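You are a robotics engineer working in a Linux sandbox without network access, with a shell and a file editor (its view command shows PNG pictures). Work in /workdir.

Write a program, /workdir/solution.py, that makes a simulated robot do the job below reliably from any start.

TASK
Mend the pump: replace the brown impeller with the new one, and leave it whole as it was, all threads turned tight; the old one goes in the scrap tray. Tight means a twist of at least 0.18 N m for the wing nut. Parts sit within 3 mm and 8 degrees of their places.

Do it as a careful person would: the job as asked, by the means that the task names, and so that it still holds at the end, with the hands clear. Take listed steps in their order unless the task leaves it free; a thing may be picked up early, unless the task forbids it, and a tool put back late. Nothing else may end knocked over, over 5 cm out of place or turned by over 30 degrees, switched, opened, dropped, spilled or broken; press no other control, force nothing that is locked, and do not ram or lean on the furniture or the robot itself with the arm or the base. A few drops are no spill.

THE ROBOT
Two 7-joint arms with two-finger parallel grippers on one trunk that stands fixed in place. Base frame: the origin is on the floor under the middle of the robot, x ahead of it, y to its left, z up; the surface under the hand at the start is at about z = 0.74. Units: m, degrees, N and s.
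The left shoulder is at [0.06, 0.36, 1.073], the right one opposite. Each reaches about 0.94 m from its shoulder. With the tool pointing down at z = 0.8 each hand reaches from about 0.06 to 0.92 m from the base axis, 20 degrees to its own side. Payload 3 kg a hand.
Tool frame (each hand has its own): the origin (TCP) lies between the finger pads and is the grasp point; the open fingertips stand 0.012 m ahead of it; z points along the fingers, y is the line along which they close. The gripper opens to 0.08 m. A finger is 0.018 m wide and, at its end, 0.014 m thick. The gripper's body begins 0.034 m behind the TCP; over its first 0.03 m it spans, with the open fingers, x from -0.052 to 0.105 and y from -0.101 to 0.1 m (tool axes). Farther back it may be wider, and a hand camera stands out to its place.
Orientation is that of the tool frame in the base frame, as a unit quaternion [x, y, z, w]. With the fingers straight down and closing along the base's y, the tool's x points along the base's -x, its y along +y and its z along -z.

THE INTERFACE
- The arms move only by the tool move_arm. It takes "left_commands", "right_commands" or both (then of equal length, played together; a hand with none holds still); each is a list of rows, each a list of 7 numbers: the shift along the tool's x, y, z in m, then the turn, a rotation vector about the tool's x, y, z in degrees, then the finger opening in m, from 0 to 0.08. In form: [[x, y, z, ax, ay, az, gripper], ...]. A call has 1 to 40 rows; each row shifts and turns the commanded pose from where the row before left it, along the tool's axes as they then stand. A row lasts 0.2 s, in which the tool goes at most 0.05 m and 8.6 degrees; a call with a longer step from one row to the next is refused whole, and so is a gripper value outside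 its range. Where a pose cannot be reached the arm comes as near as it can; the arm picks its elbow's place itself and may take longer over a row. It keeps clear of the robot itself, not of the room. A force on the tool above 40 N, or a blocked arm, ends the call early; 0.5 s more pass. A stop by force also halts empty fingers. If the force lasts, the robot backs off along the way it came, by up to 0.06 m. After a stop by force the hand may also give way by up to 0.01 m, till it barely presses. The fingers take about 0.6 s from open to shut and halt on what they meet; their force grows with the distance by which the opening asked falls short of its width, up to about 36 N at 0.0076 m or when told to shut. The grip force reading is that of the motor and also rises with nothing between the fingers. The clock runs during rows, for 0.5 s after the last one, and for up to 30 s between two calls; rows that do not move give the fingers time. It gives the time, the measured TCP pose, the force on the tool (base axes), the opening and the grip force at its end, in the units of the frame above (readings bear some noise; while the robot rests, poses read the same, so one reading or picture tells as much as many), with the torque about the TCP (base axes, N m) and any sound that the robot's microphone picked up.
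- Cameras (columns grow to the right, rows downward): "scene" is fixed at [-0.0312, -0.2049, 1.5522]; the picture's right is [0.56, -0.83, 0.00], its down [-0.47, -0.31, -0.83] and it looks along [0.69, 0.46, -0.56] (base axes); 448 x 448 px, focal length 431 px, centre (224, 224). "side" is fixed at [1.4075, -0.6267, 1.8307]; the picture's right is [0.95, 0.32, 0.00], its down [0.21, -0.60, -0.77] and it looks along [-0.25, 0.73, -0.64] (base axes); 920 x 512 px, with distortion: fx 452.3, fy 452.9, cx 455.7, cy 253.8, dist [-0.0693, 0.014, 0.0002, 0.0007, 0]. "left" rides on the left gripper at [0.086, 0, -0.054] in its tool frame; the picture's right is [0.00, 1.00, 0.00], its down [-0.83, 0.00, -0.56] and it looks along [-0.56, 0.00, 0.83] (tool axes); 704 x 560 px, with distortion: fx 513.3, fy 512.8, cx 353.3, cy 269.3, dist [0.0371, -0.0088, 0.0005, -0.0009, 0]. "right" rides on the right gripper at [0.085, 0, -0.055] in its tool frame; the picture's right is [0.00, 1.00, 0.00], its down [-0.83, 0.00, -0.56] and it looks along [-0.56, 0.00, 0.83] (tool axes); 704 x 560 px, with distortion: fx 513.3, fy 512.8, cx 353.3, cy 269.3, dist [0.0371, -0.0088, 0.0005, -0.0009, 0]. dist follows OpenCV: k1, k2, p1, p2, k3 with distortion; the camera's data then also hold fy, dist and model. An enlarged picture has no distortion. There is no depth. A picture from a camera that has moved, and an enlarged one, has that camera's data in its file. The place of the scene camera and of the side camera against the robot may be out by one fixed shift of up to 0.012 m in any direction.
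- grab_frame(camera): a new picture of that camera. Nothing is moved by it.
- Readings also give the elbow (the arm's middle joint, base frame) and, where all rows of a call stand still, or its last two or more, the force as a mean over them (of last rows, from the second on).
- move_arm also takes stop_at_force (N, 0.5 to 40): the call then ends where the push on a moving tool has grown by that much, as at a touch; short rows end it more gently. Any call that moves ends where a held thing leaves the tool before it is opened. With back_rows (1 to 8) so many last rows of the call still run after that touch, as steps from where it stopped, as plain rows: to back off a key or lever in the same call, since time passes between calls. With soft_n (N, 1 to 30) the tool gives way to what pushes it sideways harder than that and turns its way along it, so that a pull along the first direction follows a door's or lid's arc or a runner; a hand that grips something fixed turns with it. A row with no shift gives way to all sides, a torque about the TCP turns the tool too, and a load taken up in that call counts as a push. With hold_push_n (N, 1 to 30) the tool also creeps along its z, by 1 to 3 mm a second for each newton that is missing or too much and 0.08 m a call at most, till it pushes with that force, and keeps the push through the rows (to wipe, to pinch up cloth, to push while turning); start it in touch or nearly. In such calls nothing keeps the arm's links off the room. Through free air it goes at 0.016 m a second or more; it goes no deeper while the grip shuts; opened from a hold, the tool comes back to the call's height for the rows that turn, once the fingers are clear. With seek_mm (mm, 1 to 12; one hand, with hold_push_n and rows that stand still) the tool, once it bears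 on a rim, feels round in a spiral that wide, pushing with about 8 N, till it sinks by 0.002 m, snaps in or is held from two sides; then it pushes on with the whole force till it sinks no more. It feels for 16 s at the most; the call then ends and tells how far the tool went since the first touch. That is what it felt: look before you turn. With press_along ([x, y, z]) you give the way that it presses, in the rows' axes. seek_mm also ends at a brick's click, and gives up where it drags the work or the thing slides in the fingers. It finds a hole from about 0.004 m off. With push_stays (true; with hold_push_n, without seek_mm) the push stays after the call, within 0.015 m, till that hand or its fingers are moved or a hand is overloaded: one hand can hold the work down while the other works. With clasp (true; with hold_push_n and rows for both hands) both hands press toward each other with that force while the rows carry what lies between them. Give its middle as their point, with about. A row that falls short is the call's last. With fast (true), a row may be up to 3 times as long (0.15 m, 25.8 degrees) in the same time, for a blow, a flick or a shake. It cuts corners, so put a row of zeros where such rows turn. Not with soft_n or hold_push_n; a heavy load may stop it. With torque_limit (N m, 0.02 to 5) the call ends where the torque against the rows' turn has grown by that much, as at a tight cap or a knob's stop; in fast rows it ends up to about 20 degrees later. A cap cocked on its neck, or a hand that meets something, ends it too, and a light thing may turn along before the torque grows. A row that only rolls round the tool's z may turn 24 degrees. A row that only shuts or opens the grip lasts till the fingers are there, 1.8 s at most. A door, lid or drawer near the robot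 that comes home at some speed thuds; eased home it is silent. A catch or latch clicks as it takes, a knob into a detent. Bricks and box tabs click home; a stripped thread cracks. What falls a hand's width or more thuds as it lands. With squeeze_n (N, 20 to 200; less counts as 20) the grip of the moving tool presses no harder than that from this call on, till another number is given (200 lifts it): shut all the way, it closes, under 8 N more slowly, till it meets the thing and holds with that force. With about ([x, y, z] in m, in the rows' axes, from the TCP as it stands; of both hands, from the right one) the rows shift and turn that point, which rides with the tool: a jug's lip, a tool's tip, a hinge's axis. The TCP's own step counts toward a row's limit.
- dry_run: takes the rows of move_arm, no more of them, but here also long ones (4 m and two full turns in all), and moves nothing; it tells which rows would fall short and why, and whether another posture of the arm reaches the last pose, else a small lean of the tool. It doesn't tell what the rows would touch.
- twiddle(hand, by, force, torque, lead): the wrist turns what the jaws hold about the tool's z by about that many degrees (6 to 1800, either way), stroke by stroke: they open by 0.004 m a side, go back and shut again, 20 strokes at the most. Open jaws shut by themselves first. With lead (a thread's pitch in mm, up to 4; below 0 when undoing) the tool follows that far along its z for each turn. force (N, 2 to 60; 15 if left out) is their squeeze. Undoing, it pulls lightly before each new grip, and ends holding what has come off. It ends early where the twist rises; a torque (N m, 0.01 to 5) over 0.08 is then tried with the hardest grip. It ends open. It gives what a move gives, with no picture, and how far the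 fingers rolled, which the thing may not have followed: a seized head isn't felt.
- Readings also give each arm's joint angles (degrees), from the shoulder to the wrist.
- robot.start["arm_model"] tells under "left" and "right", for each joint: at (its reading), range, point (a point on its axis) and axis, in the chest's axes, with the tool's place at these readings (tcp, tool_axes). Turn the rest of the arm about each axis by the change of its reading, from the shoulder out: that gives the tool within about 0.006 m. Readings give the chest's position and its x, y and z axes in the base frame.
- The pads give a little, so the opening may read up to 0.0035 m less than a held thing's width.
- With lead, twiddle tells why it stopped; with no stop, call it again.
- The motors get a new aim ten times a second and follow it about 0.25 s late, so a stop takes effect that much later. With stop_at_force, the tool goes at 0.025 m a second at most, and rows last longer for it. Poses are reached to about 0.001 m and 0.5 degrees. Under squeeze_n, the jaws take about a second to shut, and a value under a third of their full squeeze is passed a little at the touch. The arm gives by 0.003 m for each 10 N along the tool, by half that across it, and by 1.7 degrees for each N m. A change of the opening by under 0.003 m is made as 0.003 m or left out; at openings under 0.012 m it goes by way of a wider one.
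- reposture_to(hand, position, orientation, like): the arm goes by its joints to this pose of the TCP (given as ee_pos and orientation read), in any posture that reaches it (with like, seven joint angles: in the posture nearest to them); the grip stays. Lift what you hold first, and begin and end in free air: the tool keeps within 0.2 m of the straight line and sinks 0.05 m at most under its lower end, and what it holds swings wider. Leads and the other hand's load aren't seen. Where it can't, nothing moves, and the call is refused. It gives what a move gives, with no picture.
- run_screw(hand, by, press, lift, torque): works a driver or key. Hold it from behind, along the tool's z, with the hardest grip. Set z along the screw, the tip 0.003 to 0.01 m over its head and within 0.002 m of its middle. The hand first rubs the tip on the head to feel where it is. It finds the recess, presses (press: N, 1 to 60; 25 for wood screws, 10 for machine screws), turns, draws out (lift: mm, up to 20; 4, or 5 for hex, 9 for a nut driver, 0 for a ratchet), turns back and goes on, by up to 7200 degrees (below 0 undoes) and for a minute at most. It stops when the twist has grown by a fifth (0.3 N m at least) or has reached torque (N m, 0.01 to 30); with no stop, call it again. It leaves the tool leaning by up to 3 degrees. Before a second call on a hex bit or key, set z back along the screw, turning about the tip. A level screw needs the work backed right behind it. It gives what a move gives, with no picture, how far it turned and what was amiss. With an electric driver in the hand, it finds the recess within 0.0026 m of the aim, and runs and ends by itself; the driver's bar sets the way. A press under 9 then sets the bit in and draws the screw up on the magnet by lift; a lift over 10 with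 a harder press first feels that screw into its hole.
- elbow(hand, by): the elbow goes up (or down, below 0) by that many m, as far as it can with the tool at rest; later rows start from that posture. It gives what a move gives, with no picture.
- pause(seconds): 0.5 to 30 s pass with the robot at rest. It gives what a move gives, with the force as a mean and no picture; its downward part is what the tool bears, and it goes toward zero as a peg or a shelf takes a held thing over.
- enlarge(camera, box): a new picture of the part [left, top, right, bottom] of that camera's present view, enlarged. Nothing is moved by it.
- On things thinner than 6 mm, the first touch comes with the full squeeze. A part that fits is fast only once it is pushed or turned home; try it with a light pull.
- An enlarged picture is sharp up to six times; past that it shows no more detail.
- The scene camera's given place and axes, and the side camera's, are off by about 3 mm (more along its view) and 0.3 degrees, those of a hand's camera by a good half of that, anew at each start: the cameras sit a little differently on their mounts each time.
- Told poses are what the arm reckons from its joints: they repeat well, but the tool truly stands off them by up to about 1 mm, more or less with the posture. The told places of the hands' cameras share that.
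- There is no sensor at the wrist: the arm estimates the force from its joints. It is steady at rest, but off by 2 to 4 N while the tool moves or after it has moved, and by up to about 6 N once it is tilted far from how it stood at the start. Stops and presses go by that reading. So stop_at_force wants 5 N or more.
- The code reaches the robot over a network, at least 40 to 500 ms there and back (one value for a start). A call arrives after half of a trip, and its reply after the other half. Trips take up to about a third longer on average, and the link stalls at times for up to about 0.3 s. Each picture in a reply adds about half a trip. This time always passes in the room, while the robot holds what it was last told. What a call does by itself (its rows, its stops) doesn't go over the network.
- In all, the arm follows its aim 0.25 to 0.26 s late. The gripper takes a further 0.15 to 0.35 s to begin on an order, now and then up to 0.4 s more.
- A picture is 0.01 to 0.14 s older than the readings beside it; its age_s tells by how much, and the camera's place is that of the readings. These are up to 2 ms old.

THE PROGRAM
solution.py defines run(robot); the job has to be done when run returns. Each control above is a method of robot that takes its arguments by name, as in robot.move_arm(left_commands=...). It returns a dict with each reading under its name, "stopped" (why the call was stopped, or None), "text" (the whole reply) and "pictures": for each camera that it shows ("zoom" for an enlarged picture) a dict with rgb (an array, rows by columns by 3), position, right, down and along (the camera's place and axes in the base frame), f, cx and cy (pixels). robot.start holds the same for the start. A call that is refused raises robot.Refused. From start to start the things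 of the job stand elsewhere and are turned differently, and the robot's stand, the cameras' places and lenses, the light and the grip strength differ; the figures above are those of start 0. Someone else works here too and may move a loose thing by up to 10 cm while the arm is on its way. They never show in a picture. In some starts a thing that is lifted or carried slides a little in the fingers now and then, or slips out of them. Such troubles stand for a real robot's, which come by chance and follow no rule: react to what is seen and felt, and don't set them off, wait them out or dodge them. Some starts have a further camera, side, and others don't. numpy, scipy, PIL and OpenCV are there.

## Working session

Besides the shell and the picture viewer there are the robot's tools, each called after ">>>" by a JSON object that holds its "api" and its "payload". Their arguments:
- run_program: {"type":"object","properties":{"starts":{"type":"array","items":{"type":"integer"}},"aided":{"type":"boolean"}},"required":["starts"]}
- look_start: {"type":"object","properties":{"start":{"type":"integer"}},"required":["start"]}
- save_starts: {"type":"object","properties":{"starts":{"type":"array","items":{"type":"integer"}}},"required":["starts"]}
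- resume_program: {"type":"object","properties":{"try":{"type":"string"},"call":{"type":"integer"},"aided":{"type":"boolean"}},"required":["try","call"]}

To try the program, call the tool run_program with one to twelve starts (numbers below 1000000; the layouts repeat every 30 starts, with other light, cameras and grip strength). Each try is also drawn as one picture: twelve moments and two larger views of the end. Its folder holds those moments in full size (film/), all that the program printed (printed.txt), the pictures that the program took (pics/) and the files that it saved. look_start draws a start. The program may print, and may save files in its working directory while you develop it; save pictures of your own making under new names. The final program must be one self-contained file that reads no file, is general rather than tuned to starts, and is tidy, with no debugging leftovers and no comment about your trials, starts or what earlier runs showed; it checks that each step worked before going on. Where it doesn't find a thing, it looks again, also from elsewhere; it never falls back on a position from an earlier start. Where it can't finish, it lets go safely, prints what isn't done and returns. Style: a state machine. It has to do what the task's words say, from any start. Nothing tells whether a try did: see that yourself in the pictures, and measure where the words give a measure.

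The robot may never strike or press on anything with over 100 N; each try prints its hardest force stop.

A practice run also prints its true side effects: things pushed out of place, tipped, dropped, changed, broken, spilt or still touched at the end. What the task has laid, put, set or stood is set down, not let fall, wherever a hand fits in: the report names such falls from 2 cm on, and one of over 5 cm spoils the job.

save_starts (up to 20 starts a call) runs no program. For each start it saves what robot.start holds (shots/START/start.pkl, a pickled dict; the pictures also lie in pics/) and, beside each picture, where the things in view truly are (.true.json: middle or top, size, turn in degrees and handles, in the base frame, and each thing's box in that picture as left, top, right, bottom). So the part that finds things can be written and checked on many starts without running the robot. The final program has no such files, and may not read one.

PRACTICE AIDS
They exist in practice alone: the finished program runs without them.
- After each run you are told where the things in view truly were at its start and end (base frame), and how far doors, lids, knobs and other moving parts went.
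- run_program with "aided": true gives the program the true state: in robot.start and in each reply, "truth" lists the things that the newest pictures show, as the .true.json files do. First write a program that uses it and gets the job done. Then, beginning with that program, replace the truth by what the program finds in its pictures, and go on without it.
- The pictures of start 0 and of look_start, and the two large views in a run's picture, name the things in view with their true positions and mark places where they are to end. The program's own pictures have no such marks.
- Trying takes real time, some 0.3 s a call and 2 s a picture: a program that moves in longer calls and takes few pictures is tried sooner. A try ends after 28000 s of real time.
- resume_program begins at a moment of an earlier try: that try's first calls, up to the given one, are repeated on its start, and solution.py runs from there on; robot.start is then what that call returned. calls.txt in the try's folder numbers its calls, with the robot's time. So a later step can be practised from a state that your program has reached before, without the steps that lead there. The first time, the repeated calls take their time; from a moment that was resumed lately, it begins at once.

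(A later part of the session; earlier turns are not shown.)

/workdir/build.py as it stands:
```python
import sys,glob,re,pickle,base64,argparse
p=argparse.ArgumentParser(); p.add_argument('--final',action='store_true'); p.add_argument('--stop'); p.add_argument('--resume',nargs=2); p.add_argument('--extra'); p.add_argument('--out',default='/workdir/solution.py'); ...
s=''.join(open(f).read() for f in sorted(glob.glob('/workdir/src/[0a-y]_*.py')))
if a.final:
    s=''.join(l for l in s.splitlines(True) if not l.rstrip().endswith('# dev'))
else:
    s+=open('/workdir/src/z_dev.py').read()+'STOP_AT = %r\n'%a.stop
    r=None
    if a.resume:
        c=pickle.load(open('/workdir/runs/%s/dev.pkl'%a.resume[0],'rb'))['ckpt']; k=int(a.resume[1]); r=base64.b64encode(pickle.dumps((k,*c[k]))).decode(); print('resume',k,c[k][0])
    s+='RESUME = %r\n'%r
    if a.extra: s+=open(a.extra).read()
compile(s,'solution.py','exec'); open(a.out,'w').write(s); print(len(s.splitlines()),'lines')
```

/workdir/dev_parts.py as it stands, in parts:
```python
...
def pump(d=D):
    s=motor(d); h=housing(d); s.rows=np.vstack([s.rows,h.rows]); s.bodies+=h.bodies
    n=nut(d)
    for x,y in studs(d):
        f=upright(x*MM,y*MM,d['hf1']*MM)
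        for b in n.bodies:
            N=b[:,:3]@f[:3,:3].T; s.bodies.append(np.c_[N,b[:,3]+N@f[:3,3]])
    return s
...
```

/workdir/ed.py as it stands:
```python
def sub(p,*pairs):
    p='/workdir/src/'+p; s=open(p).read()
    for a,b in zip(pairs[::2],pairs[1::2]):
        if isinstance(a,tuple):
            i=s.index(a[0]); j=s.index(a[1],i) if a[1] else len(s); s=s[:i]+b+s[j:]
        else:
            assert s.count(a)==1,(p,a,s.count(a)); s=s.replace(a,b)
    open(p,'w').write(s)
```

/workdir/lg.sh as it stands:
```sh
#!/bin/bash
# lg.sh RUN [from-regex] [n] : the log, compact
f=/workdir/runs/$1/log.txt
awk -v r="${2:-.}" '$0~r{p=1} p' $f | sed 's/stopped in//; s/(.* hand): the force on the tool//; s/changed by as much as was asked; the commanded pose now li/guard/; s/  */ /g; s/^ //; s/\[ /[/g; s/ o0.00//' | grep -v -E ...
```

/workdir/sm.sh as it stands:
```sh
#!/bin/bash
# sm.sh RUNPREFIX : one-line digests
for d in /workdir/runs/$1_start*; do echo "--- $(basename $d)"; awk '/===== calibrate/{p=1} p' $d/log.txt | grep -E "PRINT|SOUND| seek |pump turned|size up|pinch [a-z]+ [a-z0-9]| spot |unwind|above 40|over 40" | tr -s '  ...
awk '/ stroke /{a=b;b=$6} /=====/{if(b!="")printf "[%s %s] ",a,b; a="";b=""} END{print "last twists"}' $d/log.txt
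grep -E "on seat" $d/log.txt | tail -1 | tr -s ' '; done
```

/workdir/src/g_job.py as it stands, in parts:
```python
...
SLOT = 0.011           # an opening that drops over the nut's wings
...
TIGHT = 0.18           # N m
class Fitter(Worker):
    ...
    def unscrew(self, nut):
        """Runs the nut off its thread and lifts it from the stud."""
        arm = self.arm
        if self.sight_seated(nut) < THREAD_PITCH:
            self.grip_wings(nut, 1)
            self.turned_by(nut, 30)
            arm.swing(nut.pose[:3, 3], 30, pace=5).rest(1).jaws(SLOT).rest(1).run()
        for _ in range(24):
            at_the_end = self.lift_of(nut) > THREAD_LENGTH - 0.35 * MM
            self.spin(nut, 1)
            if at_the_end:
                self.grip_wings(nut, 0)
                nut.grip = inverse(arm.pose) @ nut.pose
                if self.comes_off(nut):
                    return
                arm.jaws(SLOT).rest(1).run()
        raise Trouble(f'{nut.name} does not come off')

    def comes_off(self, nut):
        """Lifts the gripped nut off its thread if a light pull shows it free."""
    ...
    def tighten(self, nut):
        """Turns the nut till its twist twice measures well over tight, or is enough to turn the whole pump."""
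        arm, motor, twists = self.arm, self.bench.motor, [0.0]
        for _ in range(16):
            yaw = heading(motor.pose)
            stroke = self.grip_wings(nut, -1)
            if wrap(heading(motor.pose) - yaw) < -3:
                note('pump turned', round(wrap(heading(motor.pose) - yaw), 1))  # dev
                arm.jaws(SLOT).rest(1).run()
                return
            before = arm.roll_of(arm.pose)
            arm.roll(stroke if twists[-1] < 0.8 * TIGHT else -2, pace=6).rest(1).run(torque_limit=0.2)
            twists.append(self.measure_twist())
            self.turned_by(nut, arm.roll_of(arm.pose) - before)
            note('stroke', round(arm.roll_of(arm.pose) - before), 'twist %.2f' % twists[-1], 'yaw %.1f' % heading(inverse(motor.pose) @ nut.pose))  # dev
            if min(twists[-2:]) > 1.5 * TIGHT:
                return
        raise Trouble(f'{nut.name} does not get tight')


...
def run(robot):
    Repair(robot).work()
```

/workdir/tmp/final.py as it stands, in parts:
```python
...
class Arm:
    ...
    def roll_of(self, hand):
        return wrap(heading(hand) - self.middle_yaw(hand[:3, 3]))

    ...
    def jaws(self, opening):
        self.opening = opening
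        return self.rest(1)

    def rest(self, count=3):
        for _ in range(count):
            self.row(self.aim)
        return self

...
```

>>> {"api": "run_program", "payload": {"starts": [16,35,43,45], "aided": true}}

```text
start 16: the program ran to its end; ended at 1423 s after 880 calls; force stops 0; side effects: none; picture: runs/043_start16/film.png
truly, at the start (base frame, m): drain pump motor middle [0.712, 0.336, 0.784], turned -79.0 degrees; impeller middle [0.713, 0.045, 0.762], turned -88.0 degrees; pump housing middle [0.711, 0.336, 0.832], turned -79.0 degrees; wing nut middle [0.761, 0.346, 0.817], turned -79.0 degrees; wing nut middle [0.671, 0.375, 0.817], turned -79.0 degrees; wing nut middle [0.689, 0.285, 0.817], turned -79.0 degrees; scrap tray top [0.771, -0.055, 0.754], turned -89.0 degrees; scrap tray middle [0.771, -0.055, 0.761], turned -89.0 degrees; green parts board middle [0.725, 0.234, 0.745], turned -89.0 degrees
truly, at the end (base frame, m): drain pump motor middle [0.712, 0.336, 0.784], turned -79.0 degrees; impeller middle [0.708, 0.335, 0.816], turned -79.0 degrees; pump housing middle [0.711, 0.336, 0.832], turned -78.0 degrees; wing nut middle [0.761, 0.346, 0.817], turned -104.0 degrees; wing nut middle [0.671, 0.374, 0.817], turned 18.0 degrees; wing nut middle [0.689, 0.284, 0.817], turned -48.0 degrees; brown impeller middle [0.776, -0.057, 0.766], turned 16.0 degrees; scrap tray top [0.771, -0.055, 0.754], turned -89.0 degrees
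The pump is mended.

start 35: the program ran to its end; ended at 1613 s after 865 calls; force stops 0; side effects: none; picture: runs/043_start35/film.png
truly, at the start (base frame, m): drain pump motor middle [0.745, 0.286, 0.784], turned -105.0 degrees; impeller middle [0.619, 0.08, 0.762], turned 97.0 degrees; pump housing middle [0.744, 0.286, 0.832], turned -105.0 degrees; wing nut middle [0.793, 0.273, 0.817], turned -105.0 degrees; wing nut middle [0.725, 0.339, 0.817], turned -105.0 degrees; wing nut middle [0.701, 0.251, 0.817], turned -105.0 degrees; scrap tray top [0.769, -0.053, 0.754], turned -92.0 degrees; scrap tray middle [0.769, -0.053, 0.761], turned -92.0 degrees
truly, at the end (base frame, m): drain pump motor middle [0.745, 0.286, 0.784], turned -106.0 degrees; impeller middle [0.741, 0.288, 0.816], turned 164.0 degrees; pump housing middle [0.744, 0.287, 0.832], turned -106.0 degrees; wing nut middle [0.793, 0.273, 0.817], turned -133.0 degrees; wing nut middle [0.726, 0.339, 0.817], turned 171.0 degrees; wing nut middle [0.701, 0.251, 0.817], turned -75.0 degrees; brown impeller middle [0.769, -0.058, 0.766], turned -43.0 degrees; scrap tray top [0.769, -0.053, 0.754], turned -92.0 degrees
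The pump is mended.

start 43: the program ran to its end; ended at 1618 s after 939 calls; force stops 0; side effects: none; picture: runs/043_start43/film.png
truly, at the start (base frame, m): drain pump motor middle [0.793, 0.078, 0.784], turned -68.0 degrees; impeller middle [0.752, 0.318, 0.762], turned -20.0 degrees; pump housing middle [0.793, 0.077, 0.832], turned -68.0 degrees; wing nut middle [0.84, 0.096, 0.817], turned -68.0 degrees; wing nut middle [0.746, 0.108, 0.817], turned -68.0 degrees; wing nut middle [0.78, 0.023, 0.817], turned -68.0 degrees; scrap tray top [0.779, -0.091, 0.754], turned -91.0 degrees; green parts board middle [0.743, 0.2, 0.745], turned -91.0 degrees; scrap tray middle [0.779, -0.091, 0.761], turned -91.0 degrees
truly, at the end (base frame, m): drain pump motor middle [0.793, 0.078, 0.784], turned -68.0 degrees; impeller middle [0.789, 0.076, 0.816], turned 112.0 degrees; pump housing middle [0.793, 0.077, 0.832], turned -68.0 degrees; wing nut middle [0.84, 0.096, 0.817], turned 91.0 degrees; wing nut middle [0.746, 0.108, 0.817], turned 27.0 degrees; wing nut middle [0.78, 0.023, 0.817], turned 144.0 degrees; brown impeller middle [0.782, -0.092, 0.766], turned 14.0 degrees; scrap tray top [0.779, -0.091, 0.754], turned -91.0 degrees
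put_on_nuts: the wing nut 2 slipped out of the fingers
put_on_nuts: the wing nut 2 slipped out of the fingers
The pump is mended.

start 45: the program ran to its end; ended at 1530 s after 853 calls; force stops 0; side effects: none; picture: runs/043_start45/film.png
truly, at the start (base frame, m): drain pump motor middle [0.751, -0.089, 0.784], turned -94.0 degrees; impeller middle [0.533, -0.092, 0.759], turned 0.0 degrees; pump housing middle [0.75, -0.089, 0.832], turned -94.0 degrees; wing nut middle [0.8, -0.092, 0.817], turned -94.0 degrees; wing nut middle [0.721, -0.041, 0.817], turned -94.0 degrees; wing nut middle [0.715, -0.132, 0.817], turned -94.0 degrees; scrap tray top [0.735, -0.253, 0.754], turned -90.0 degrees; green parts board middle [0.697, 0.037, 0.745], turned -90.0 degrees; scrap tray middle [0.735, -0.253, 0.761], turned -90.0 degrees
truly, at the end (base frame, m): drain pump motor middle [0.751, -0.09, 0.784], turned -94.0 degrees; impeller middle [0.747, -0.09, 0.816], turned -4.0 degrees; pump housing middle [0.751, -0.091, 0.832], turned -94.0 degrees; wing nut middle [0.801, -0.094, 0.817], turned 58.0 degrees; wing nut middle [0.721, -0.042, 0.817], turned 4.0 degrees; wing nut middle [0.715, -0.134, 0.817], turned 121.0 degrees; brown impeller middle [0.735, -0.254, 0.766], turned -128.0 degrees; scrap tray top [0.735, -0.254, 0.754], turned -90.0 degrees
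The pump is mended.
```

```bash
cd /workdir && ./sm.sh 043; ./lg.sh 043_start43 "slipped" 1 | head -5; grep -n "slipped" -B14 -A6 runs/043_start43/log.txt | cut -c1-170
```

```text
--- 043_start16
 876 #538 spot wing nut 2 (683.2 35.4 749.9) y5.8 t0.0 s0.64 o0.13 n9 v129
 880 #540 spot wing nut 2 (685.5 28.5 748.6) y35.7 t0.4 s0.77 o0.54 n131 v130
 890 #546 spot wing nut 2 (685.2 29.8 748.7) y35.1 t0.6 s0.82 o0.80 n131 v133
 890 #546 spot wing nut 2 (685.2 28.7 748.8) y35.5 t0.4 s0.82 o0.84 n133 v133
 890 #546 spot wing nut 2 (684.6 29.6 748.4) y34.8 t0.6 s0.87 o0.81 n141 v133
 890 #546 size up wing nut 2 (685.0 29.4 749.7) y35.2 t0.2 s0.76 o0.00 n369 v133
 1423 #880 PRINT The pump is mended.
[0.30 0.39] [0.30 0.36] [0.30 0.39] last twists
 1394 #866 on seat (0.1 -0.1 0.0) y30.5 t0.3
--- 043_start35
 1613 #865 PRINT The pump is mended.
[0.32 0.42] [0.33 0.39] [0.38 0.43] last twists
 1578 #848 on seat (0.0 -0.0 0.0) y30.9 t0.3
--- 043_start43
 984 #567 PRINT put_on_nuts: the wing nut 2 slipped out of the fingers
 990 #570 spot wing nut 2 (690.1 369.0 749.0) y16.2 t0.7 s0.76 o0.80 n118 v127
 1000 #576 spot wing nut 2 (690.3 369.8 748.6) y16.5 t0.4 s0.87 o0.86 n143 v130
 1000 #576 spot wing nut 2 (690.8 369.0 748.7) y16.5 t0.4 s0.80 o0.79 n132 v130
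 1000 #576 spot wing nut 2 (689.9 369.2 748.9) y17.0 t0.5 s0.79 o0.84 n126 v130
 1000 #576 size up wing nut 2 (690.2 369.3 749.6) y16.8 t0.3 s0.79 o0.00 n386 v130
 1020 #589 SOUND heard: thud
 1021 #590 PRINT put_on_nuts: the wing nut 2 slipped out of the fingers
 1024 #592 spot wing nut 2 (693.5 236.7 748.8) y36.0 t0.5 s0.81 o0.84 n132 v134
 1034 #598 spot wing nut 2 (693.7 237.3 748.5) y36.0 t0.1 s0.82 o0.81 n130 v137
 1034 #598 spot wing nut 2 (693.9 236.1 749.2) y36.2 t0.4 s0.84 o0.66 n136 v137
 1034 #598 spot wing nut 2 (692.9 236.6 749.1) y36.2 t0.3 s0.80 o0.86 n126 v137
[0.34 0.29] [0.30 0.37] [0.35 0.47] last twists
 1588 #925 on seat (0.0 -0.0 -0.3) y31.8 t0.4
--- 043_start45
 648 #344 spot housing (681.7 76.5 749.5) y-102.1 t0.2 s0.77 o0.87 n272 v92
 681 #367 seek housing sunk 17.7 [-0.5 0. 0. ] [1.1 1.2] None
 1530 #853 PRINT The pump is mended.
[0.32 0.34] [0.36 0.33] [0.33 0.38] last twists
 1491 #834 on seat (0.0 -0.0 0.3) y34.5 t0.5
984 #567 PRINT put_on_nuts: the wing nut 2 slipped out of the fingers
315-  953 #545 settle [-0.4  0.3  0.1] [ 0.2 -0.2 -0.2]
316-  957 #548 stop left stopped in row 2 (left hand): the torque grew by the amount asked; the commanded pose is now the measured one [1.3 0.9 0.9] (789.3 106.4 832.0) y
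317-  964 #552 twist [0.46, 0.51, 0.19, 0.19]
318-  964 #552 stroke -5 twist 0.29 yaw -23.0
319-  966 #554 pump (739.1 86.1 750.1) y-67.5 t0.3 s0.75 o0.00 n322 v123
320-  966 #555 seated wing nut 1 (788.8 107.1 806.7) y90.8 t0.3 s0.94 o0.00 n132 v124
321-  966 #555   on seat (-0.0 0.0 -0.1) y158.3 t0.3
322-  966 #555 ===== put_on_nuts
323-  971 #557 refit wing nut 2 (689.4 369.3 749.7) y16.1 t0.2 s0.84 o0.89 n129 v125
324-  973 #559 refit wing nut 2 (689.2 369.4 750.2) y16.4 t0.3 s0.85 o0.96 n261 v126
325-  973 #559 refit wing nut 2 (689.3 369.5 750.0) y16.5 t0.3 s0.92 o0.96 n141 v126
326-  978 #563 settle [ 0.5 -0.1  0.1] [0.2 0.1 0.1]
327-  982 #565 grasp wing nut 2 0.0024 [1.2 1.6 0.1]
328-  983 #566 stop left stopped in row 4 (left hand): the held thing left the tool; the commanded pose is now the measured one [ 0.7  2.9 -1.2] (688.9 369.0 811.4) y16.3
329:  984 #567 PRINT put_on_nuts: the wing nut 2 slipped out of the fingers
330-  984 #567 ===== recover
331-  990 #570 spot wing nut 2 (690.1 369.0 749.0) y16.2 t0.7 s0.76 o0.80 n118 v127
332- 1000 #576 spot wing nut 2 (690.3 369.8 748.6) y16.5 t0.4 s0.87 o0.86 n143 v130
333- 1000 #576 spot wing nut 2 (690.8 369.0 748.7) y16.5 t0.4 s0.80 o0.79 n132 v130
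334- 1000 #576 spot wing nut 2 (689.9 369.2 748.9) y17.0 t0.5 s0.79 o0.84 n126 v130
335- 1000 #576 size up wing nut 2 (690.2 369.3 749.6) y16.8 t0.3 s0.79 o0.00 n386 v130
336- 1000 #576 ===== put_on_nuts
337- 1005 #578 refit wing nut 2 (690.7 369.6 749.4) y16.5 t0.2 s0.84 o0.89 n129 v131
338- 1007 #580 refit wing nut 2 (690.3 369.4 750.2) y16.6 t0.3 s0.87 o0.95 n266 v132
339- 1007 #580 refit wing nut 2 (690.6 369.5 749.9) y16.6 t0.3 s0.92 o0.96 n141 v132
340- 1012 #584 settle [ 0.2 -0.8 -0.5] [ 0.1  0.  -0.2]
341- 1016 #586 grasp wing nut 2 0.0024 [-0.4  2.4  3. ]
342- 1017 #588 load wing nut 2 (-0.1 -0.5 -25.1) y0.2 t1.3 s0.93 o0.00 n74 v133
343- 1017 #588   grip moved [ 0.29 -0.46  0.24] [-1.1  1.   0.4]
344- 1020 #589 SOUND heard: thud
345- 1020 #589 stop left stopped in row 9 (left hand): the held thing left the tool; the commanded pose is now the measured one [ 0.7  0.8 -0.7] (694.0 177.3 909.4) y45.4
346: 1021 #590 PRINT put_on_nuts: the wing nut 2 slipped out of the fingers
347- 1021 #590 ===== recover
348- 1024 #592 spot wing nut 2 (693.5 236.7 748.8) y36.0 t0.5 s0.81 o0.84 n132 v134
349- 1034 #598 spot wing nut 2 (693.7 237.3 748.5) y36.0 t0.1 s0.82 o0.81 n130 v137
350- 1034 #598 spot wing nut 2 (693.9 236.1 749.2) y36.2 t0.4 s0.84 o0.66 n136 v137
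351- 1034 #598 spot wing nut 2 (692.9 236.6 749.1) y36.2 t0.3 s0.80 o0.86 n126 v137
352- 1034 #598 size up wing nut 2 (693.5 236.6 750.2) y36.3 t0.1 s0.78 o0.00 n375 v137
```

```bash
cd /workdir && python3 - <<'EOF'
from ed import sub
sub('g_job.py',
'''                arm.jaws(SLOT).rest(1).run()
                return
            before = arm.roll_of(arm.pose)''',
'''                arm.jaws(SLOT).rest(1).run()
                return print(f'The twist on {nut.name} turns the whole pump.')
            before = arm.roll_of(arm.pose)''',
'''            if min(twists[-2:]) > 1.5 * TIGHT:
                return
''',
'''            if min(twists[-2:]) > 1.5 * TIGHT:
                return print(f'The twist on {nut.name} is {min(twists[-2:]):.2f} N m.')
''')
sub('g_job.py',
'''                arm.jaws(SLOT).rest(1).run()
                return print(f'The twist on {nut.name} turns the whole pump.')
''',
'''                arm.jaws(SLOT).rest(1).run()
                print(f'The twist on {nut.name} turns the whole pump.')
                return
''',
'''                return print(f'The twist on {nut.name} is {min(twists[-2:]):.2f} N m.')
''',
'''                print(f'The twist on {nut.name} is {min(twists[-2:]):.2f} N m.')
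                return
''')
EOF
python3 build.py --final --out tmp/final.py && python3 tmp/lint.py; grep -c "pump turned" runs/0[34]*/log.txt | grep -v ":0"; sed -n 1,215p tmp/final.py
```

```text
2286 lines
undefined set()
dev words []
"""Mends the drain pump: wing nuts off, housing off, impellers changed, housing on, wing nuts tight.

The parts are found by their colours in the pictures of the hands' cameras and measured by fitting
models of their edges. One arm does the work; the other holds the motor down while the old impeller
is pulled, and passes on what lies out of reach. `Repair`, at the end, is the state machine.
"""

import copy
from contextlib import suppress
from dataclasses import dataclass
from functools import cached_property
from itertools import product

import cv2
import numpy as np
from scipy.spatial.transform import Rotation

MM = 0.001
PIXEL_MIDDLE = 0.5     # a pixel's middle in the coordinates of the cameras' data
CLEAR_STEP = 0.010     # a change of tone per pixel that counts as an edge
EDGE_DOUBT = 2.0       # doubt in an edge point, as a multiple of the matching blur


# ---------------------------------------------------------------- poses

def unit(v):
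    return v / np.maximum(np.linalg.norm(v, axis=-1, keepdims=True), 1e-12)


def turn(axis, degrees):
    return Rotation.from_euler(axis, degrees, degrees=True).as_matrix()


def pose(position=(0, 0, 0), rotation=np.eye(3)):
    frame = np.eye(4)
    frame[:3, :3], frame[:3, 3] = rotation, position
    return frame


def upright(x, y, z, yaw=0.0):
    return pose((x, y, z), turn('z', yaw))


def pitched(degrees):
    return pose(rotation=turn('y', degrees))


def bearing(vector):
    return float(np.degrees(np.arctan2(vector[1], vector[0])))


def carry(frame, points):
    return np.asarray(points) @ frame[:3, :3].T + frame[:3, 3]


def inverse(frame):
    return pose(-frame[:3, 3] @ frame[:3, :3], frame[:3, :3].T)


def raised(frame, height):
    return pose((0, 0, height)) @ frame


def nudged(frame, step):
    """The frame shifted by step[:3] and turned about its own origin by step[3:]."""
    return pose(frame[:3, 3] + step[:3], Rotation.from_rotvec(step[3:]).as_matrix() @ frame[:3, :3])


def gap(frame, other):
    """The step that takes `other` to `frame`."""
    twist = Rotation.from_matrix(frame[:3, :3] @ other[:3, :3].T).as_rotvec()
    return np.r_[frame[:3, 3] - other[:3, 3], twist]


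def distance(frame, other):
    return float(np.linalg.norm(frame[:3, 3] - other[:3, 3]))


def heading(frame):
    return float(np.degrees(np.arctan2(frame[1, 0] - frame[0, 1], frame[0, 0] + frame[1, 1])))


def lean(frame):
    return float(np.degrees(np.arccos(np.clip(frame[2, 2], -1, 1))))


def wrap(degrees, period=360.0):
    return (degrees + period / 2) % period - period / 2


def spread(shift, height, tilt, yaw):
    """Standard deviations of a pose: mm across, mm up, degrees of tilt and of yaw."""
    return np.r_[np.array([shift, shift, height]) * MM, np.radians([tilt, tilt, yaw])]


# ---------------------------------------------------------------- shapes

def circle(radius, z, count=32):
    angles = np.arange(count) * 2 * np.pi / count
    return np.c_[radius * np.cos(angles), radius * np.sin(angles), np.full(count, float(z))]


def box(x0, x1, y0, y1):
    return [(x0, y0), (x1, y0), (x1, y1), (x0, y1)]


class Shape:
    """A part as the camera sees it: points on its edges and the convex bodies that hide them.

    Sizes are given in mm, outlines counter-clockwise.
    """

    def __init__(self, spacing):
        self.spacing = spacing * MM
        self.rows = np.zeros((0, 13))
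        self.bodies = []

    def add_edges(self, starts, ends, normals_a, normals_b):
        starts, ends, normals_a, normals_b = (
            v.reshape(-1, 3) for v in np.broadcast_arrays(starts, ends, normals_a, normals_b))
        lengths = np.linalg.norm(ends - starts, axis=1) / self.spacing
        counts = np.maximum(1, np.floor(lengths + 0.37)).astype(int)
        of = np.repeat(np.arange(len(counts)), counts)
        share = (np.concatenate([np.arange(n) for n in counts]) + 0.5) / counts[of]
        points = starts[of] + share[:, None] * (ends - starts)[of]
        rows = np.c_[points, unit(ends - starts)[of], normals_a[of], normals_b[of], (lengths / counts)[of]]
        self.rows = np.vstack([self.rows, rows])

    def loft(self, rings, frame=np.eye(4), edges=True, opaque=True):
        rings = carry(frame, np.asarray(rings, float) * MM)
        onward = np.roll(rings, -1, axis=1)
        around, along = onward - rings, np.diff(rings + onward, axis=0)
        sides = unit(np.cross(around[:-1] + around[1:], along))
        axis = unit(np.cross(rings[0], onward[0]).sum(0))
        cap = np.broadcast_to(axis, (1,) + rings.shape[1:])
        faces = np.concatenate([-cap, sides, cap])
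        if edges:
            self.add_edges(rings, onward, faces[:-1], faces[1:])
            self.add_edges(rings[:-1], rings[1:], np.roll(sides, 1, axis=1), sides)
        if opaque:
            for k, normals in enumerate(sides):
                self.bodies.append((rings[k:k + 2].reshape(-1, 3), np.vstack([normals, axis, -axis])))
        return self

    def join(self, other, frame):
        turned = other.rows[:, 3:12].reshape(-1, 3) @ frame[:3, :3].T
        rows = np.c_[carry(frame, other.rows[:, :3]), turned.reshape(-1, 9), other.rows[:, 12]]
        self.rows = np.vstack([self.rows, rows])
        self.bodies += [(carry(frame, corners), normals @ frame[:3, :3].T) for corners, normals in other.bodies]
        return self

    @property
    def points(self):
        return self.rows[:, :3]

    @cached_property
    def middle(self):
        return (self.points.min(0) + self.points.max(0)) / 2 * [0, 0, 1]

    @cached_property
    def radius(self):
        return float(np.linalg.norm(self.points - self.middle, axis=1).max())

    def bottom(self, frame):
        return float(carry(frame, self.points)[:, 2].min())

    def top(self, frame):
        return float(carry(frame, self.points)[:, 2].max())

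    def lathe(self, profile, frame=np.eye(4), count=32, **kinds):
        return self.loft([circle(r, z, count) for r, z in profile], frame, **kinds)

    def prism(self, outline, low, high, frame=np.eye(4), **kinds):
        return self.loft([np.c_[outline, np.full(len(outline), z)] for z in (low, high)], frame, **kinds)

    def mark(self, loop, frame=np.eye(4)):
        """A closed line on a face that looks along the frame's z."""
        loop = carry(frame, np.asarray(loop) * MM)
        self.add_edges(loop, np.roll(loop, -1, axis=0), frame[:3, 2], np.zeros(3))
        return self

    def outline(self, eye):
        """Points, tangents and weights of the edges that face `eye` (own frame)."""
        points, a, b = self.rows[:, :3], self.rows[:, 6:9], self.rows[:, 9:12]
        sight = unit(eye - points)
        front_a, front_b = (a * sight).sum(1) > 0, (b * sight).sum(1) > 0
        rim = front_a != front_b
        crease = front_a & front_b & ((a * b).sum(1) < 0.8)
        rows = self.rows[rim | crease]
        return rows[:, :3], rows[:, 3:6], rows[:, 12] * np.where(rim, 1.0, 0.5)[rim | crease]

    def hides(self, eye, points, grow=-0.2 * MM):
        """Which of the points lie behind or in the part, seen from `eye` (own frame)."""
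        hidden = np.zeros(len(points), bool)
        for corners, normals in self.bodies:
            outside = points @ normals.T - (corners @ normals.T).max(0) - grow
            rate = (eye - points) @ normals.T + 1e-15
            cut = -outside / rate
            enter = np.where(rate < 0, cut, 0).max(1)
            leave = np.where(rate > 0, cut, 1).min(1)
            hidden |= np.maximum(enter, 0) < leave
        return hidden


# ---------------------------------------------------------------- the parts of the pump
# The motor's frame has its origin on the shaft's axis at the foot of the base plate, and its y
# towards the single stud. Every other part has its origin in the middle of its underside.

STUDS = [54 * np.array([np.cos(a), np.sin(a), 0]) * MM for a in np.radians([90, 212, 328])]
HOUSING_SEAT, NUT_SEAT, IMPELLER_SEAT = 51.9 * MM, 57 * MM, 53.8 * MM
STUD_TOP = 69 * MM
THREAD_LENGTH, THREAD_PITCH = 6 * MM, 1 * MM


def add_flange(shape, low, high):
```

```bash
cd /workdir && cat src/c_view.py
```

```text
# ---------------------------------------------------------------- pictures

def camera_pose(picture):
    axes = np.array([picture['right'], picture['down'], picture['along']]).T
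    return pose(picture['position'], Rotation.from_matrix(axes).as_matrix())


class Camera:
    """A lens at its told pose, moved by the correction found for its mount."""

    def __init__(self, picture, told, correction):
        self.told, self.camera = told, told @ correction
        self.focal = np.array([picture['f'], picture.get('fy', picture['f'])])
        self.centre = np.array([picture['cx'], picture['cy']]) - PIXEL_MIDDLE
        self.dist = np.array(picture.get('dist', np.zeros(5)), float)
        self.size = np.array(np.shape(picture['rgb'])[1::-1])

    @property
    def eye(self):
        return self.camera[:3, 3]

    def local(self, points):
        return (np.asarray(points) - self.eye) @ self.camera[:3, :3]

    def project(self, points):
        q = self.local(points)
        x, y = np.clip(np.moveaxis(q[..., :2] / np.maximum(q[..., 2:], 1e-3), -1, 0), -1.5, 1.5)
        k1, k2, p1, p2, k3 = self.dist
        r = x * x + y * y
        gain = 1 + r * (k1 + r * (k2 + r * k3))
        bent = np.stack([x * gain + 2 * p1 * x * y + p2 * (r + 2 * x * x),
                         y * gain + 2 * p2 * x * y + p1 * (r + 2 * y * y)], -1)
        return bent * self.focal + self.centre

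    def on_level(self, pixels, z):
        """Where the pixels' rays meet the level z."""
        matrix = np.array([[self.focal[0], 0, self.centre[0]], [0, self.focal[1], self.centre[1]], [0, 0, 1]])
        flat = cv2.undistortPoints(np.asarray(pixels, float).reshape(-1, 1, 2), matrix, self.dist)[:, 0]
        rays = np.c_[flat, np.ones(len(flat))] @ self.camera[:3, :3].T
        return self.eye + rays * ((z - self.eye[2]) / np.minimum(rays[:, 2], -1e-3))[:, None]

    def holds(self, pixels, margin=0):
        return ((pixels >= margin) & (pixels <= self.size - 1 - margin)).all(-1)

    def silhouette(self, shape, frame, size=None, origin=0, zoom=1):
        mask = np.zeros((self.size if size is None else size)[::-1], np.uint8)
        corners = carry(frame, np.vstack([corners for corners, _ in shape.bodies]))
        if self.local(corners)[:, 2].max() > 0.02:
            pixels = np.round((self.project(corners) - origin) * zoom * 8).astype(np.int32)
            for body in np.split(pixels, np.cumsum([len(corners) for corners, _ in shape.bodies])[:-1]):
                cv2.fillConvexPoly(mask, cv2.convexHull(body), 1, shift=3)
        return mask


def chroma(rgb):
    """Log ratios of red and of blue to green."""
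    level = np.log(cv2.GaussianBlur(np.asarray(rgb, np.float32), (0, 0), 1) + 4)
    return level[..., [0, 2]] - level[..., [1]]


def board_tint(rgb):
    """The chroma of the green board in this picture, or None if it shows too little of it."""
    ratios = chroma(rgb)
    green = (ratios[..., 0] < -0.1) & (ratios[..., 1] < -0.05) & (ratios[..., 1] > -0.6)
    return np.median(ratios[green], axis=0) if green.mean() > 0.1 else None


class View(Camera):
    """A picture of a hand camera, with the hand's pose and the fingers that stand in it."""

    def __init__(self, picture, correction, hand, blockers, tint):
        super().__init__(picture, camera_pose(picture), correction)
        self.rgb, self.hand, self.blockers, self.tint = np.asarray(picture['rgb']), hand, blockers, tint
        self.tone = cv2.GaussianBlur(np.sqrt(self.rgb.astype(np.float32) / 255 + 0.02), (0, 0), 0.9)

    def from_hand(self):
        """The same picture with the hand's frame as the world."""
        view, back = copy.copy(self), inverse(self.hand)
        view.told, view.camera, view.hand = back @ self.told, back @ self.camera, np.eye(4)
        view.blockers = [(shape, back @ frame, grow) for shape, frame, grow in self.blockers]
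        return view

    @cached_property
    def colours(self):
        """Masks of the colours, judged against the board's green so that a cast doesn't matter."""
        red, blue = np.moveaxis(chroma(self.rgb) - self.tint, -1, 0)
        green = (abs(red) < 0.12) & (abs(blue) < 0.11)
        return {'green': green,
                'pale': (blue > 0.09) & (red < 0.6) & ~green,
                'brass': (blue < -0.33) & (red < 0.85),
                'brown': (red > 0.25) & (red < 0.85) & (blue < 0.2),
                'red': (red > 0.7) & (blue > -0.15)}

    def covered(self, others=(), margin=3):
        """The pixels taken up by the fingers and by `others`."""
        mask = np.zeros(self.size[::-1], np.uint8)
        for shape, frame, _ in [*self.blockers, *others]:
            mask |= self.silhouette(shape, frame)
        return cv2.dilate(mask, np.ones((2 * margin + 1,) * 2, np.uint8)) > 0

    def sample(self, image, points):
        """The image's values at the points, and which of them the picture holds."""
        pixels = self.project(points)
        inside = self.holds(pixels, 1) & (self.local(points)[..., 2] > 0.02)
        columns, rows = np.moveaxis(np.clip(np.round(pixels), 0, self.size - 1).astype(int), -1, 0)
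        return image[rows, columns], inside

    def hidden(self, points, others=()):
        """Which points lie behind the fingers or behind the (shape, pose, margin) of `others`."""
        covered = np.zeros(len(points), bool)
        for shape, frame, grow in [*self.blockers, *others]:
            back = inverse(frame)
            covered |= shape.hides(carry(back, self.eye), carry(back, points), grow)
        return covered

    def edges_of(self, shape, frame, others=()):
        """The edge points of a part that this picture can show, in the part's frame."""
        eye = carry(inverse(frame), self.eye)
        points, tangents, weights = shape.outline(eye)
        placed = carry(frame, points)
        keep = self.holds(self.project(placed), 3) & (self.local(placed)[:, 2] > 0.02)
        keep[keep] = ~shape.hides(eye, points[keep])
        keep[keep] = ~self.hidden(placed[keep], others)
        return points[keep], tangents[keep], weights[keep]

    def normals(self, points, tangents):
        """Unit normals in the picture of edges in space, and how broadside they are seen."""
        run = self.project(points + tangents * MM) - self.project(points)
        broadside = np.linalg.norm(run, axis=1) * self.local(points)[:, 2] / (self.focal[0] * MM)
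        return unit(run[:, ::-1] * [-1, 1]), np.minimum(broadside, 1)

    def steps_near(self, pixels, normals, reach, count=4):
        """The offsets and strengths of the clearest colour steps along each normal."""
        stride = max(1.0, reach / 24)
        offsets = np.arange(-np.ceil(reach / stride) - 2, np.ceil(reach / stride) + 3) * stride
        line = pixels[:, None] + normals[:, None] * offsets[:, None]
        profile = 0
        for aside in (-1.5, 0, 1.5):
            at = (line + aside * (normals[:, ::-1] * [-1, 1])[:, None]).astype(np.float32)
            profile = profile + cv2.remap(self.tone, at[..., 0], at[..., 1], cv2.INTER_LINEAR,
                                          borderMode=cv2.BORDER_REPLICATE)
        slope = np.linalg.norm(profile[:, 2:] - profile[:, :-2], axis=2) / (6 * stride)
        before, here, after = slope[:, :-2], slope[:, 1:-1], slope[:, 2:]
        peaks = np.where((here > before) & (here >= after), here, 0)
        place = offsets[2:-2] + stride * 0.5 * (before - after) / np.minimum(before + after - 2 * here, -1e-9)
        best = np.argsort(-peaks, axis=1)[:, :count]
        strength = np.take_along_axis(peaks, best, 1) ** 2
        return np.take_along_axis(place, best, 1), strength / (strength + CLEAR_STEP ** 2)


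class Guess:
    """A part's pose under adjustment, tied to `prior` with the standard deviations `sigma`."""

    def __init__(self, shape, frame, sigma, prior=None):
        self.shape, self.pose, self.sigma = shape, frame.copy(), sigma
        self.prior = (frame if prior is None else prior).copy()
        self.score = self.support = self.overlap = 0.0


class Match:
    """The edge points of one part in one picture, with the colour steps found near them."""

    def __init__(self, view, guess, others, reach):
        self.view, self.guess = view, guess
        self.points, tangents, self.weights = view.edges_of(guess.shape, guess.pose, others)
        if len(self.points):
            placed = carry(guess.pose, self.points)
            self.pixels = view.project(placed)
            self.normals, broadside = view.normals(placed, tangents @ guess.pose[:3, :3].T)
            self.weights = self.weights * broadside
            self.scale = view.focal[0] / np.median(view.local(placed)[:, 2])
            self.offsets, self.strengths = view.steps_near(self.pixels, self.normals, max(4, reach * self.scale))

    def misses(self, blur):
        """For each point: how far its edge lies from it (m), and how sure that edge is."""
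        moved = ((self.view.project(carry(self.guess.pose, self.points)) - self.pixels) * self.normals).sum(1)
        errors = (self.offsets - moved[:, None]) / self.scale
        blur = max(blur, 0.8 / self.scale)
        likely = self.strengths * np.exp(-0.5 * np.minimum((errors / blur) ** 2, 60))
        total = likely.sum(1) + 1e-12
        return (likely * errors).sum(1) / total, likely.max(1), blur

    def slopes(self):
        """How the points move along their normals with a step of the part, and of the camera."""
        placed = carry(self.guess.pose, self.points)
        q = self.view.local(placed)
        across = np.c_[self.normals, -(self.normals * q[:, :2]).sum(1) / q[:, 2]]
        across *= (self.view.focal[0] / self.scale / q[:, 2])[:, None]
        push = across @ self.view.camera[:3, :3].T
        return (np.c_[push, np.cross(placed - self.guess.pose[:3, 3], push)],
                -np.c_[across, np.cross(q, across)])


def fit(guesses, views, reaches=(4, 2, 1, 0.6), others=(), mount=None):
    """Moves the guesses till their edges lie on those in the pictures.

    `reaches` are the search widths in mm, round by round. With `mount`, a Guess of the camera's
    correction, that is adjusted too. Each guess gets the share of its edges found (score) and
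    their amount (support).
    """
    unknowns = list(guesses) + ([mount] if mount else [])
    matches = []
    for reach in reaches:
        matches = []
        for view in views:
            for guess in guesses:
                around = [(g.shape, g.pose, -0.2 * MM) for g in guesses if g is not guess]
                matches.append(Match(view, guess, around + list(others), reach * MM))
        matches = [m for m in matches if len(m.points)]
        for blur in np.array([0.5, 0.4, 0.3, 0.25]) * reach * MM:
            weight = np.concatenate([1 / g.sigma ** 2 for g in unknowns])
            matrix = np.diag(weight)
            pull = weight * np.concatenate([gap(g.prior, g.pose) for g in unknowns])
            for match in matches:
                errors, likely, width = match.misses(blur)
                slopes = np.zeros((len(errors), len(weight)))
                first = 6 * guesses.index(match.guess)
                slopes[:, first:first + 6], of_camera = match.slopes()
                if mount:
                    slopes[:, -6:] = of_camera
                trust = match.weights * likely / (likely + 0.15) / (EDGE_DOUBT * width) ** 2
                matrix += slopes.T @ (slopes * trust[:, None])
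                pull += slopes.T @ (errors * trust)
            for guess, step in zip(unknowns, np.linalg.solve(matrix, pull).reshape(-1, 6)):
                guess.pose = nudged(guess.pose, step)
            if mount:
                for view in views:
                    view.camera = view.told @ mount.pose
    for guess in guesses:
        own = [m for m in matches if m.guess is guess]
        guess.support = float(sum(m.weights @ m.misses(0.3 * MM)[1] for m in own))
        guess.score = guess.support / max(sum(m.weights.sum() for m in own), 1.0)


def overlaps(view, shape, evidence, frames, slack):
    """Slides each pose sideways, by `slack` at most, to where its silhouette best covers the evidence.

    The poses lie close together. Returns (overlap, pose) pairs; an overlap of 1 is a perfect one.
    """
    middle = carry(frames[0], shape.middle)
    scale = view.focal[0] / max(view.local(middle)[2], 0.03)
    zoom = min(1.0, 30 / (shape.radius * scale))
    half, play = int(1.6 * shape.radius * scale * zoom) + 3, int(slack * scale * zoom)
    centre = view.project(middle)
    origin = centre - (half + play) / zoom
    warp = np.array([[zoom, 0, -zoom * origin[0]], [0, zoom, -zoom * origin[1]]])
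    window = cv2.warpAffine(cv2.blur(evidence, (int(1 / zoom) | 1,) * 2), warp, (2 * (half + play) + 1,) * 2)
    found = []
    for frame in frames:
        inside = view.silhouette(shape, frame, np.full(2, 2 * half + 1), centre - half / zoom, zoom)
        ring = cv2.dilate(inside, np.ones((9, 9), np.uint8)) - inside
        template = (inside / max(inside.sum(), 1) - ring / max(ring.sum(), 1)).astype(np.float32)
        _, best, _, at = cv2.minMaxLoc(cv2.matchTemplate(window, template, cv2.TM_CCORR))
        before, after = view.on_level([centre, centre + (np.array(at) - play) / zoom], middle[2])
        found.append((best, pose(after - before) @ frame))
    return found


def colour_share(view, guess, colour, others):
    """How much of what the picture can show of the part has the part's colour."""
    visible = (view.silhouette(guess.shape, guess.pose) > 0) & ~view.covered(others, 0)
    return float(view.colours[colour][visible].sum() / max(visible.sum(), 1))


def best_fit(view, shape, frames, sigma, rounds, others):
    """The best Guess out of many starting poses. Each round has its reaches and the number of guesses that go on."""
    guesses = [Guess(shape, frame, sigma) for frame in frames]
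    for reaches, keep in rounds:
        for guess in guesses:
            fit([guess], [view], reaches, others)
        guesses = sorted(guesses, key=lambda guess: -guess.score)[:keep]
    return guesses[0]


def locate(view, shape, evidence, groups, sigma, others=(), tries=3):
    """The best Guess for a part, starting from groups of rough poses; None if nothing is like it."""
    slack, reaches = (0.05, (8, 5, 3, 2, 1)) if shape.radius > 0.05 else (0.012, (3, 2, 1, 0.6))
    rough = [pair for frames in groups for pair in overlaps(view, shape, evidence, frames, slack)]
    rough.sort(key=lambda pair: -pair[0])
    guesses = []
    for overlap, frame in rough[:tries]:
        if overlap > 0.15:
            guess = Guess(shape, frame, sigma)
            fit([guess], [view], reaches, others)
            guess.overlap = overlaps(view, shape, evidence, [guess.pose], 0)[0][0]
            guesses.append(guess)
    return max(guesses, key=lambda guess: (guess.support > 20, guess.score + 0.5 * guess.overlap), default=None)
```

```bash
cd /workdir && python3 build.py --final && cmp solution.py tmp/final.py && grep -n "truth\|open(\|pickle\|note(\|shown(" solution.py; md5sum solution.py
```

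```text
2286 lines
17640d4d1c8dee5cf1c59128b2601ae0  solution.py
```

>>> {"api": "run_program", "payload": {"starts": [20,21,22,23]}}

```text
start 20: the program ran to its end; ended at 1378 s after 837 calls; force stops 0; side effects: none; picture: runs/044_start20/film.png
truly, at the start (base frame, m): drain pump motor middle [0.691, 0.101, 0.784], turned -96.0 degrees; impeller middle [0.499, -0.019, 0.762], turned 84.0 degrees; pump housing middle [0.69, 0.101, 0.832], turned -96.0 degrees; wing nut middle [0.74, 0.095, 0.817], turned -96.0 degrees; wing nut middle [0.663, 0.15, 0.817], turned -96.0 degrees; wing nut middle [0.653, 0.059, 0.817], turned -96.0 degrees; scrap tray top [0.663, -0.269, 0.754], turned -91.0 degrees; scrap tray middle [0.663, -0.269, 0.761], turned -91.0 degrees; green parts board middle [0.626, 0.022, 0.745], turned -91.0 degrees
truly, at the end (base frame, m): drain pump motor middle [0.691, 0.101, 0.784], turned -96.0 degrees; impeller middle [0.687, 0.101, 0.817], turned 84.0 degrees; pump housing middle [0.689, 0.101, 0.832], turned -96.0 degrees; wing nut middle [0.74, 0.096, 0.817], turned -124.0 degrees; wing nut middle [0.663, 0.15, 0.817], turned -2.0 degrees; wing nut middle [0.653, 0.059, 0.817], turned -62.0 degrees; brown impeller middle [0.655, -0.265, 0.766], turned -59.0 degrees; scrap tray top [0.663, -0.269, 0.754], turned -91.0 degrees
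take_off_nuts: the wing nut 3 slipped out of the fingers
The twist on wing nut 1 is 0.34 N m.
The twist on wing nut 2 is 0.33 N m.
The twist on wing nut 3 is 0.29 N m.
The pump is mended.

start 21: the program ran to its end; ended at 1638 s after 828 calls; force stops 1, the hardest at 40 N; side effects: none; picture: runs/044_start21/film.png
truly, at the start (base frame, m): drain pump motor middle [0.582, 0.197, 0.784], turned -34.0 degrees; impeller middle [0.583, -0.004, 0.762], turned 162.0 degrees; pump housing middle [0.581, 0.197, 0.832], turned -34.0 degrees; wing nut middle [0.61, 0.239, 0.817], turned -34.0 degrees; wing nut middle [0.526, 0.196, 0.817], turned -34.0 degrees; wing nut middle [0.602, 0.145, 0.817], turned -34.0 degrees; scrap tray top [0.522, -0.105, 0.754], turned 0.0 degrees; scrap tray middle [0.522, -0.105, 0.761], turned 0.0 degrees; green parts board middle [0.588, 0.159, 0.745], turned -89.0 degrees
truly, at the end (base frame, m): drain pump motor middle [0.582, 0.198, 0.784], turned -35.0 degrees; impeller middle [0.581, 0.194, 0.816], turned -125.0 degrees; pump housing middle [0.583, 0.197, 0.832], turned -35.0 degrees; wing nut middle [0.611, 0.239, 0.817], turned -58.0 degrees; wing nut middle [0.526, 0.197, 0.817], turned -121.0 degrees; wing nut middle [0.601, 0.145, 0.817], turned 175.0 degrees; brown impeller middle [0.523, -0.102, 0.766], turned -104.0 degrees; scrap tray top [0.522, -0.105, 0.754], turned 0.0 degrees
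The twist on wing nut 1 is 0.31 N m.
The twist on wing nut 2 is 0.34 N m.
The twist on wing nut 3 is 0.34 N m.
The pump is mended.

start 22: the program ran to its end; ended at 1526 s after 772 calls; force stops 0; side effects: none; picture: runs/044_start22/film.png
truly, at the start (base frame, m): drain pump motor middle [0.663, 0.175, 0.784], turned -88.0 degrees; impeller middle [0.532, -0.002, 0.762], turned -83.0 degrees; pump housing middle [0.662, 0.175, 0.832], turned -88.0 degrees; wing nut middle [0.713, 0.176, 0.817], turned -88.0 degrees; wing nut middle [0.629, 0.22, 0.817], turned -88.0 degrees; wing nut middle [0.632, 0.128, 0.817], turned -88.0 degrees; scrap tray top [0.711, -0.118, 0.754], turned -92.0 degrees; scrap tray middle [0.711, -0.118, 0.761], turned -92.0 degrees; green parts board middle [0.682, 0.174, 0.745], turned -92.0 degrees
truly, at the end (base frame, m): drain pump motor middle [0.663, 0.175, 0.784], turned -89.0 degrees; pump housing middle [0.662, 0.175, 0.832], turned -89.0 degrees; wing nut middle [0.713, 0.176, 0.817], turned 62.0 degrees; wing nut middle [0.629, 0.22, 0.817], turned 12.0 degrees; wing nut middle [0.631, 0.128, 0.817], turned 128.0 degrees; brown impeller middle [0.712, -0.119, 0.766], turned -80.0 degrees; scrap tray top [0.711, -0.118, 0.754], turned -92.0 degrees
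The twist on wing nut 1 is 0.37 N m.
The twist on wing nut 2 is 0.28 N m.
The twist on wing nut 3 is 0.28 N m.
The pump is mended.

start 23: the program ran to its end; ended at 1228 s after 716 calls; force stops 0; side effects: none; picture: runs/044_start23/film.png
truly, at the start (base frame, m): drain pump motor middle [0.644, 0.021, 0.784], turned -69.0 degrees; impeller middle [0.467, -0.096, 0.762], turned 95.0 degrees; pump housing middle [0.643, 0.02, 0.832], turned -69.0 degrees; wing nut middle [0.69, 0.038, 0.817], turned -69.0 degrees; wing nut middle [0.597, 0.052, 0.817], turned -69.0 degrees; wing nut middle [0.629, -0.034, 0.817], turned -69.0 degrees; scrap tray top [0.623, -0.183, 0.754], turned -90.0 degrees; scrap tray middle [0.623, -0.183, 0.761], turned -90.0 degrees; green parts board middle [0.585, 0.108, 0.745], turned -90.0 degrees
truly, at the end (base frame, m): drain pump motor middle [0.644, 0.021, 0.784], turned -69.0 degrees; impeller middle [0.64, 0.02, 0.816], turned 111.0 degrees; pump housing middle [0.643, 0.021, 0.832], turned -69.0 degrees; wing nut middle [0.691, 0.039, 0.817], turned 67.0 degrees; wing nut middle [0.597, 0.052, 0.817], turned 30.0 degrees; wing nut middle [0.63, -0.033, 0.817], turned 144.0 degrees; brown impeller middle [0.622, -0.183, 0.766], turned -102.0 degrees; scrap tray top [0.623, -0.182, 0.754], turned -90.0 degrees
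The twist on wing nut 1 is 0.42 N m.
The twist on wing nut 2 is 0.32 N m.
The twist on wing nut 3 is 0.29 N m.
The pump is mended.
```

```bash
cd /workdir; ls runs/044_start21 | head; head -3 runs/044_start21/calls.txt | cut -c1-400; grep -n -i "40 N\|force on\|above" runs/044_start21/calls.txt | cut -c1-400 | head; ls runs/044_start22/pics | wc -l; ls runs/044_start22/film
```

```text
calls.txt
film
film.png
pics
printed.txt
solution.py
1 3.5 s move_arm
2 6.0 s move_arm
3 6.4 s grab_frame
346
00_0s.png
01_46s.png
02_84s.png
03_146s.png
04_229s.png
05_367s.png
06_511s.png
07_705s.png
08_869s.png
09_1071s.png
10_1258s.png
11_1526s.png
```

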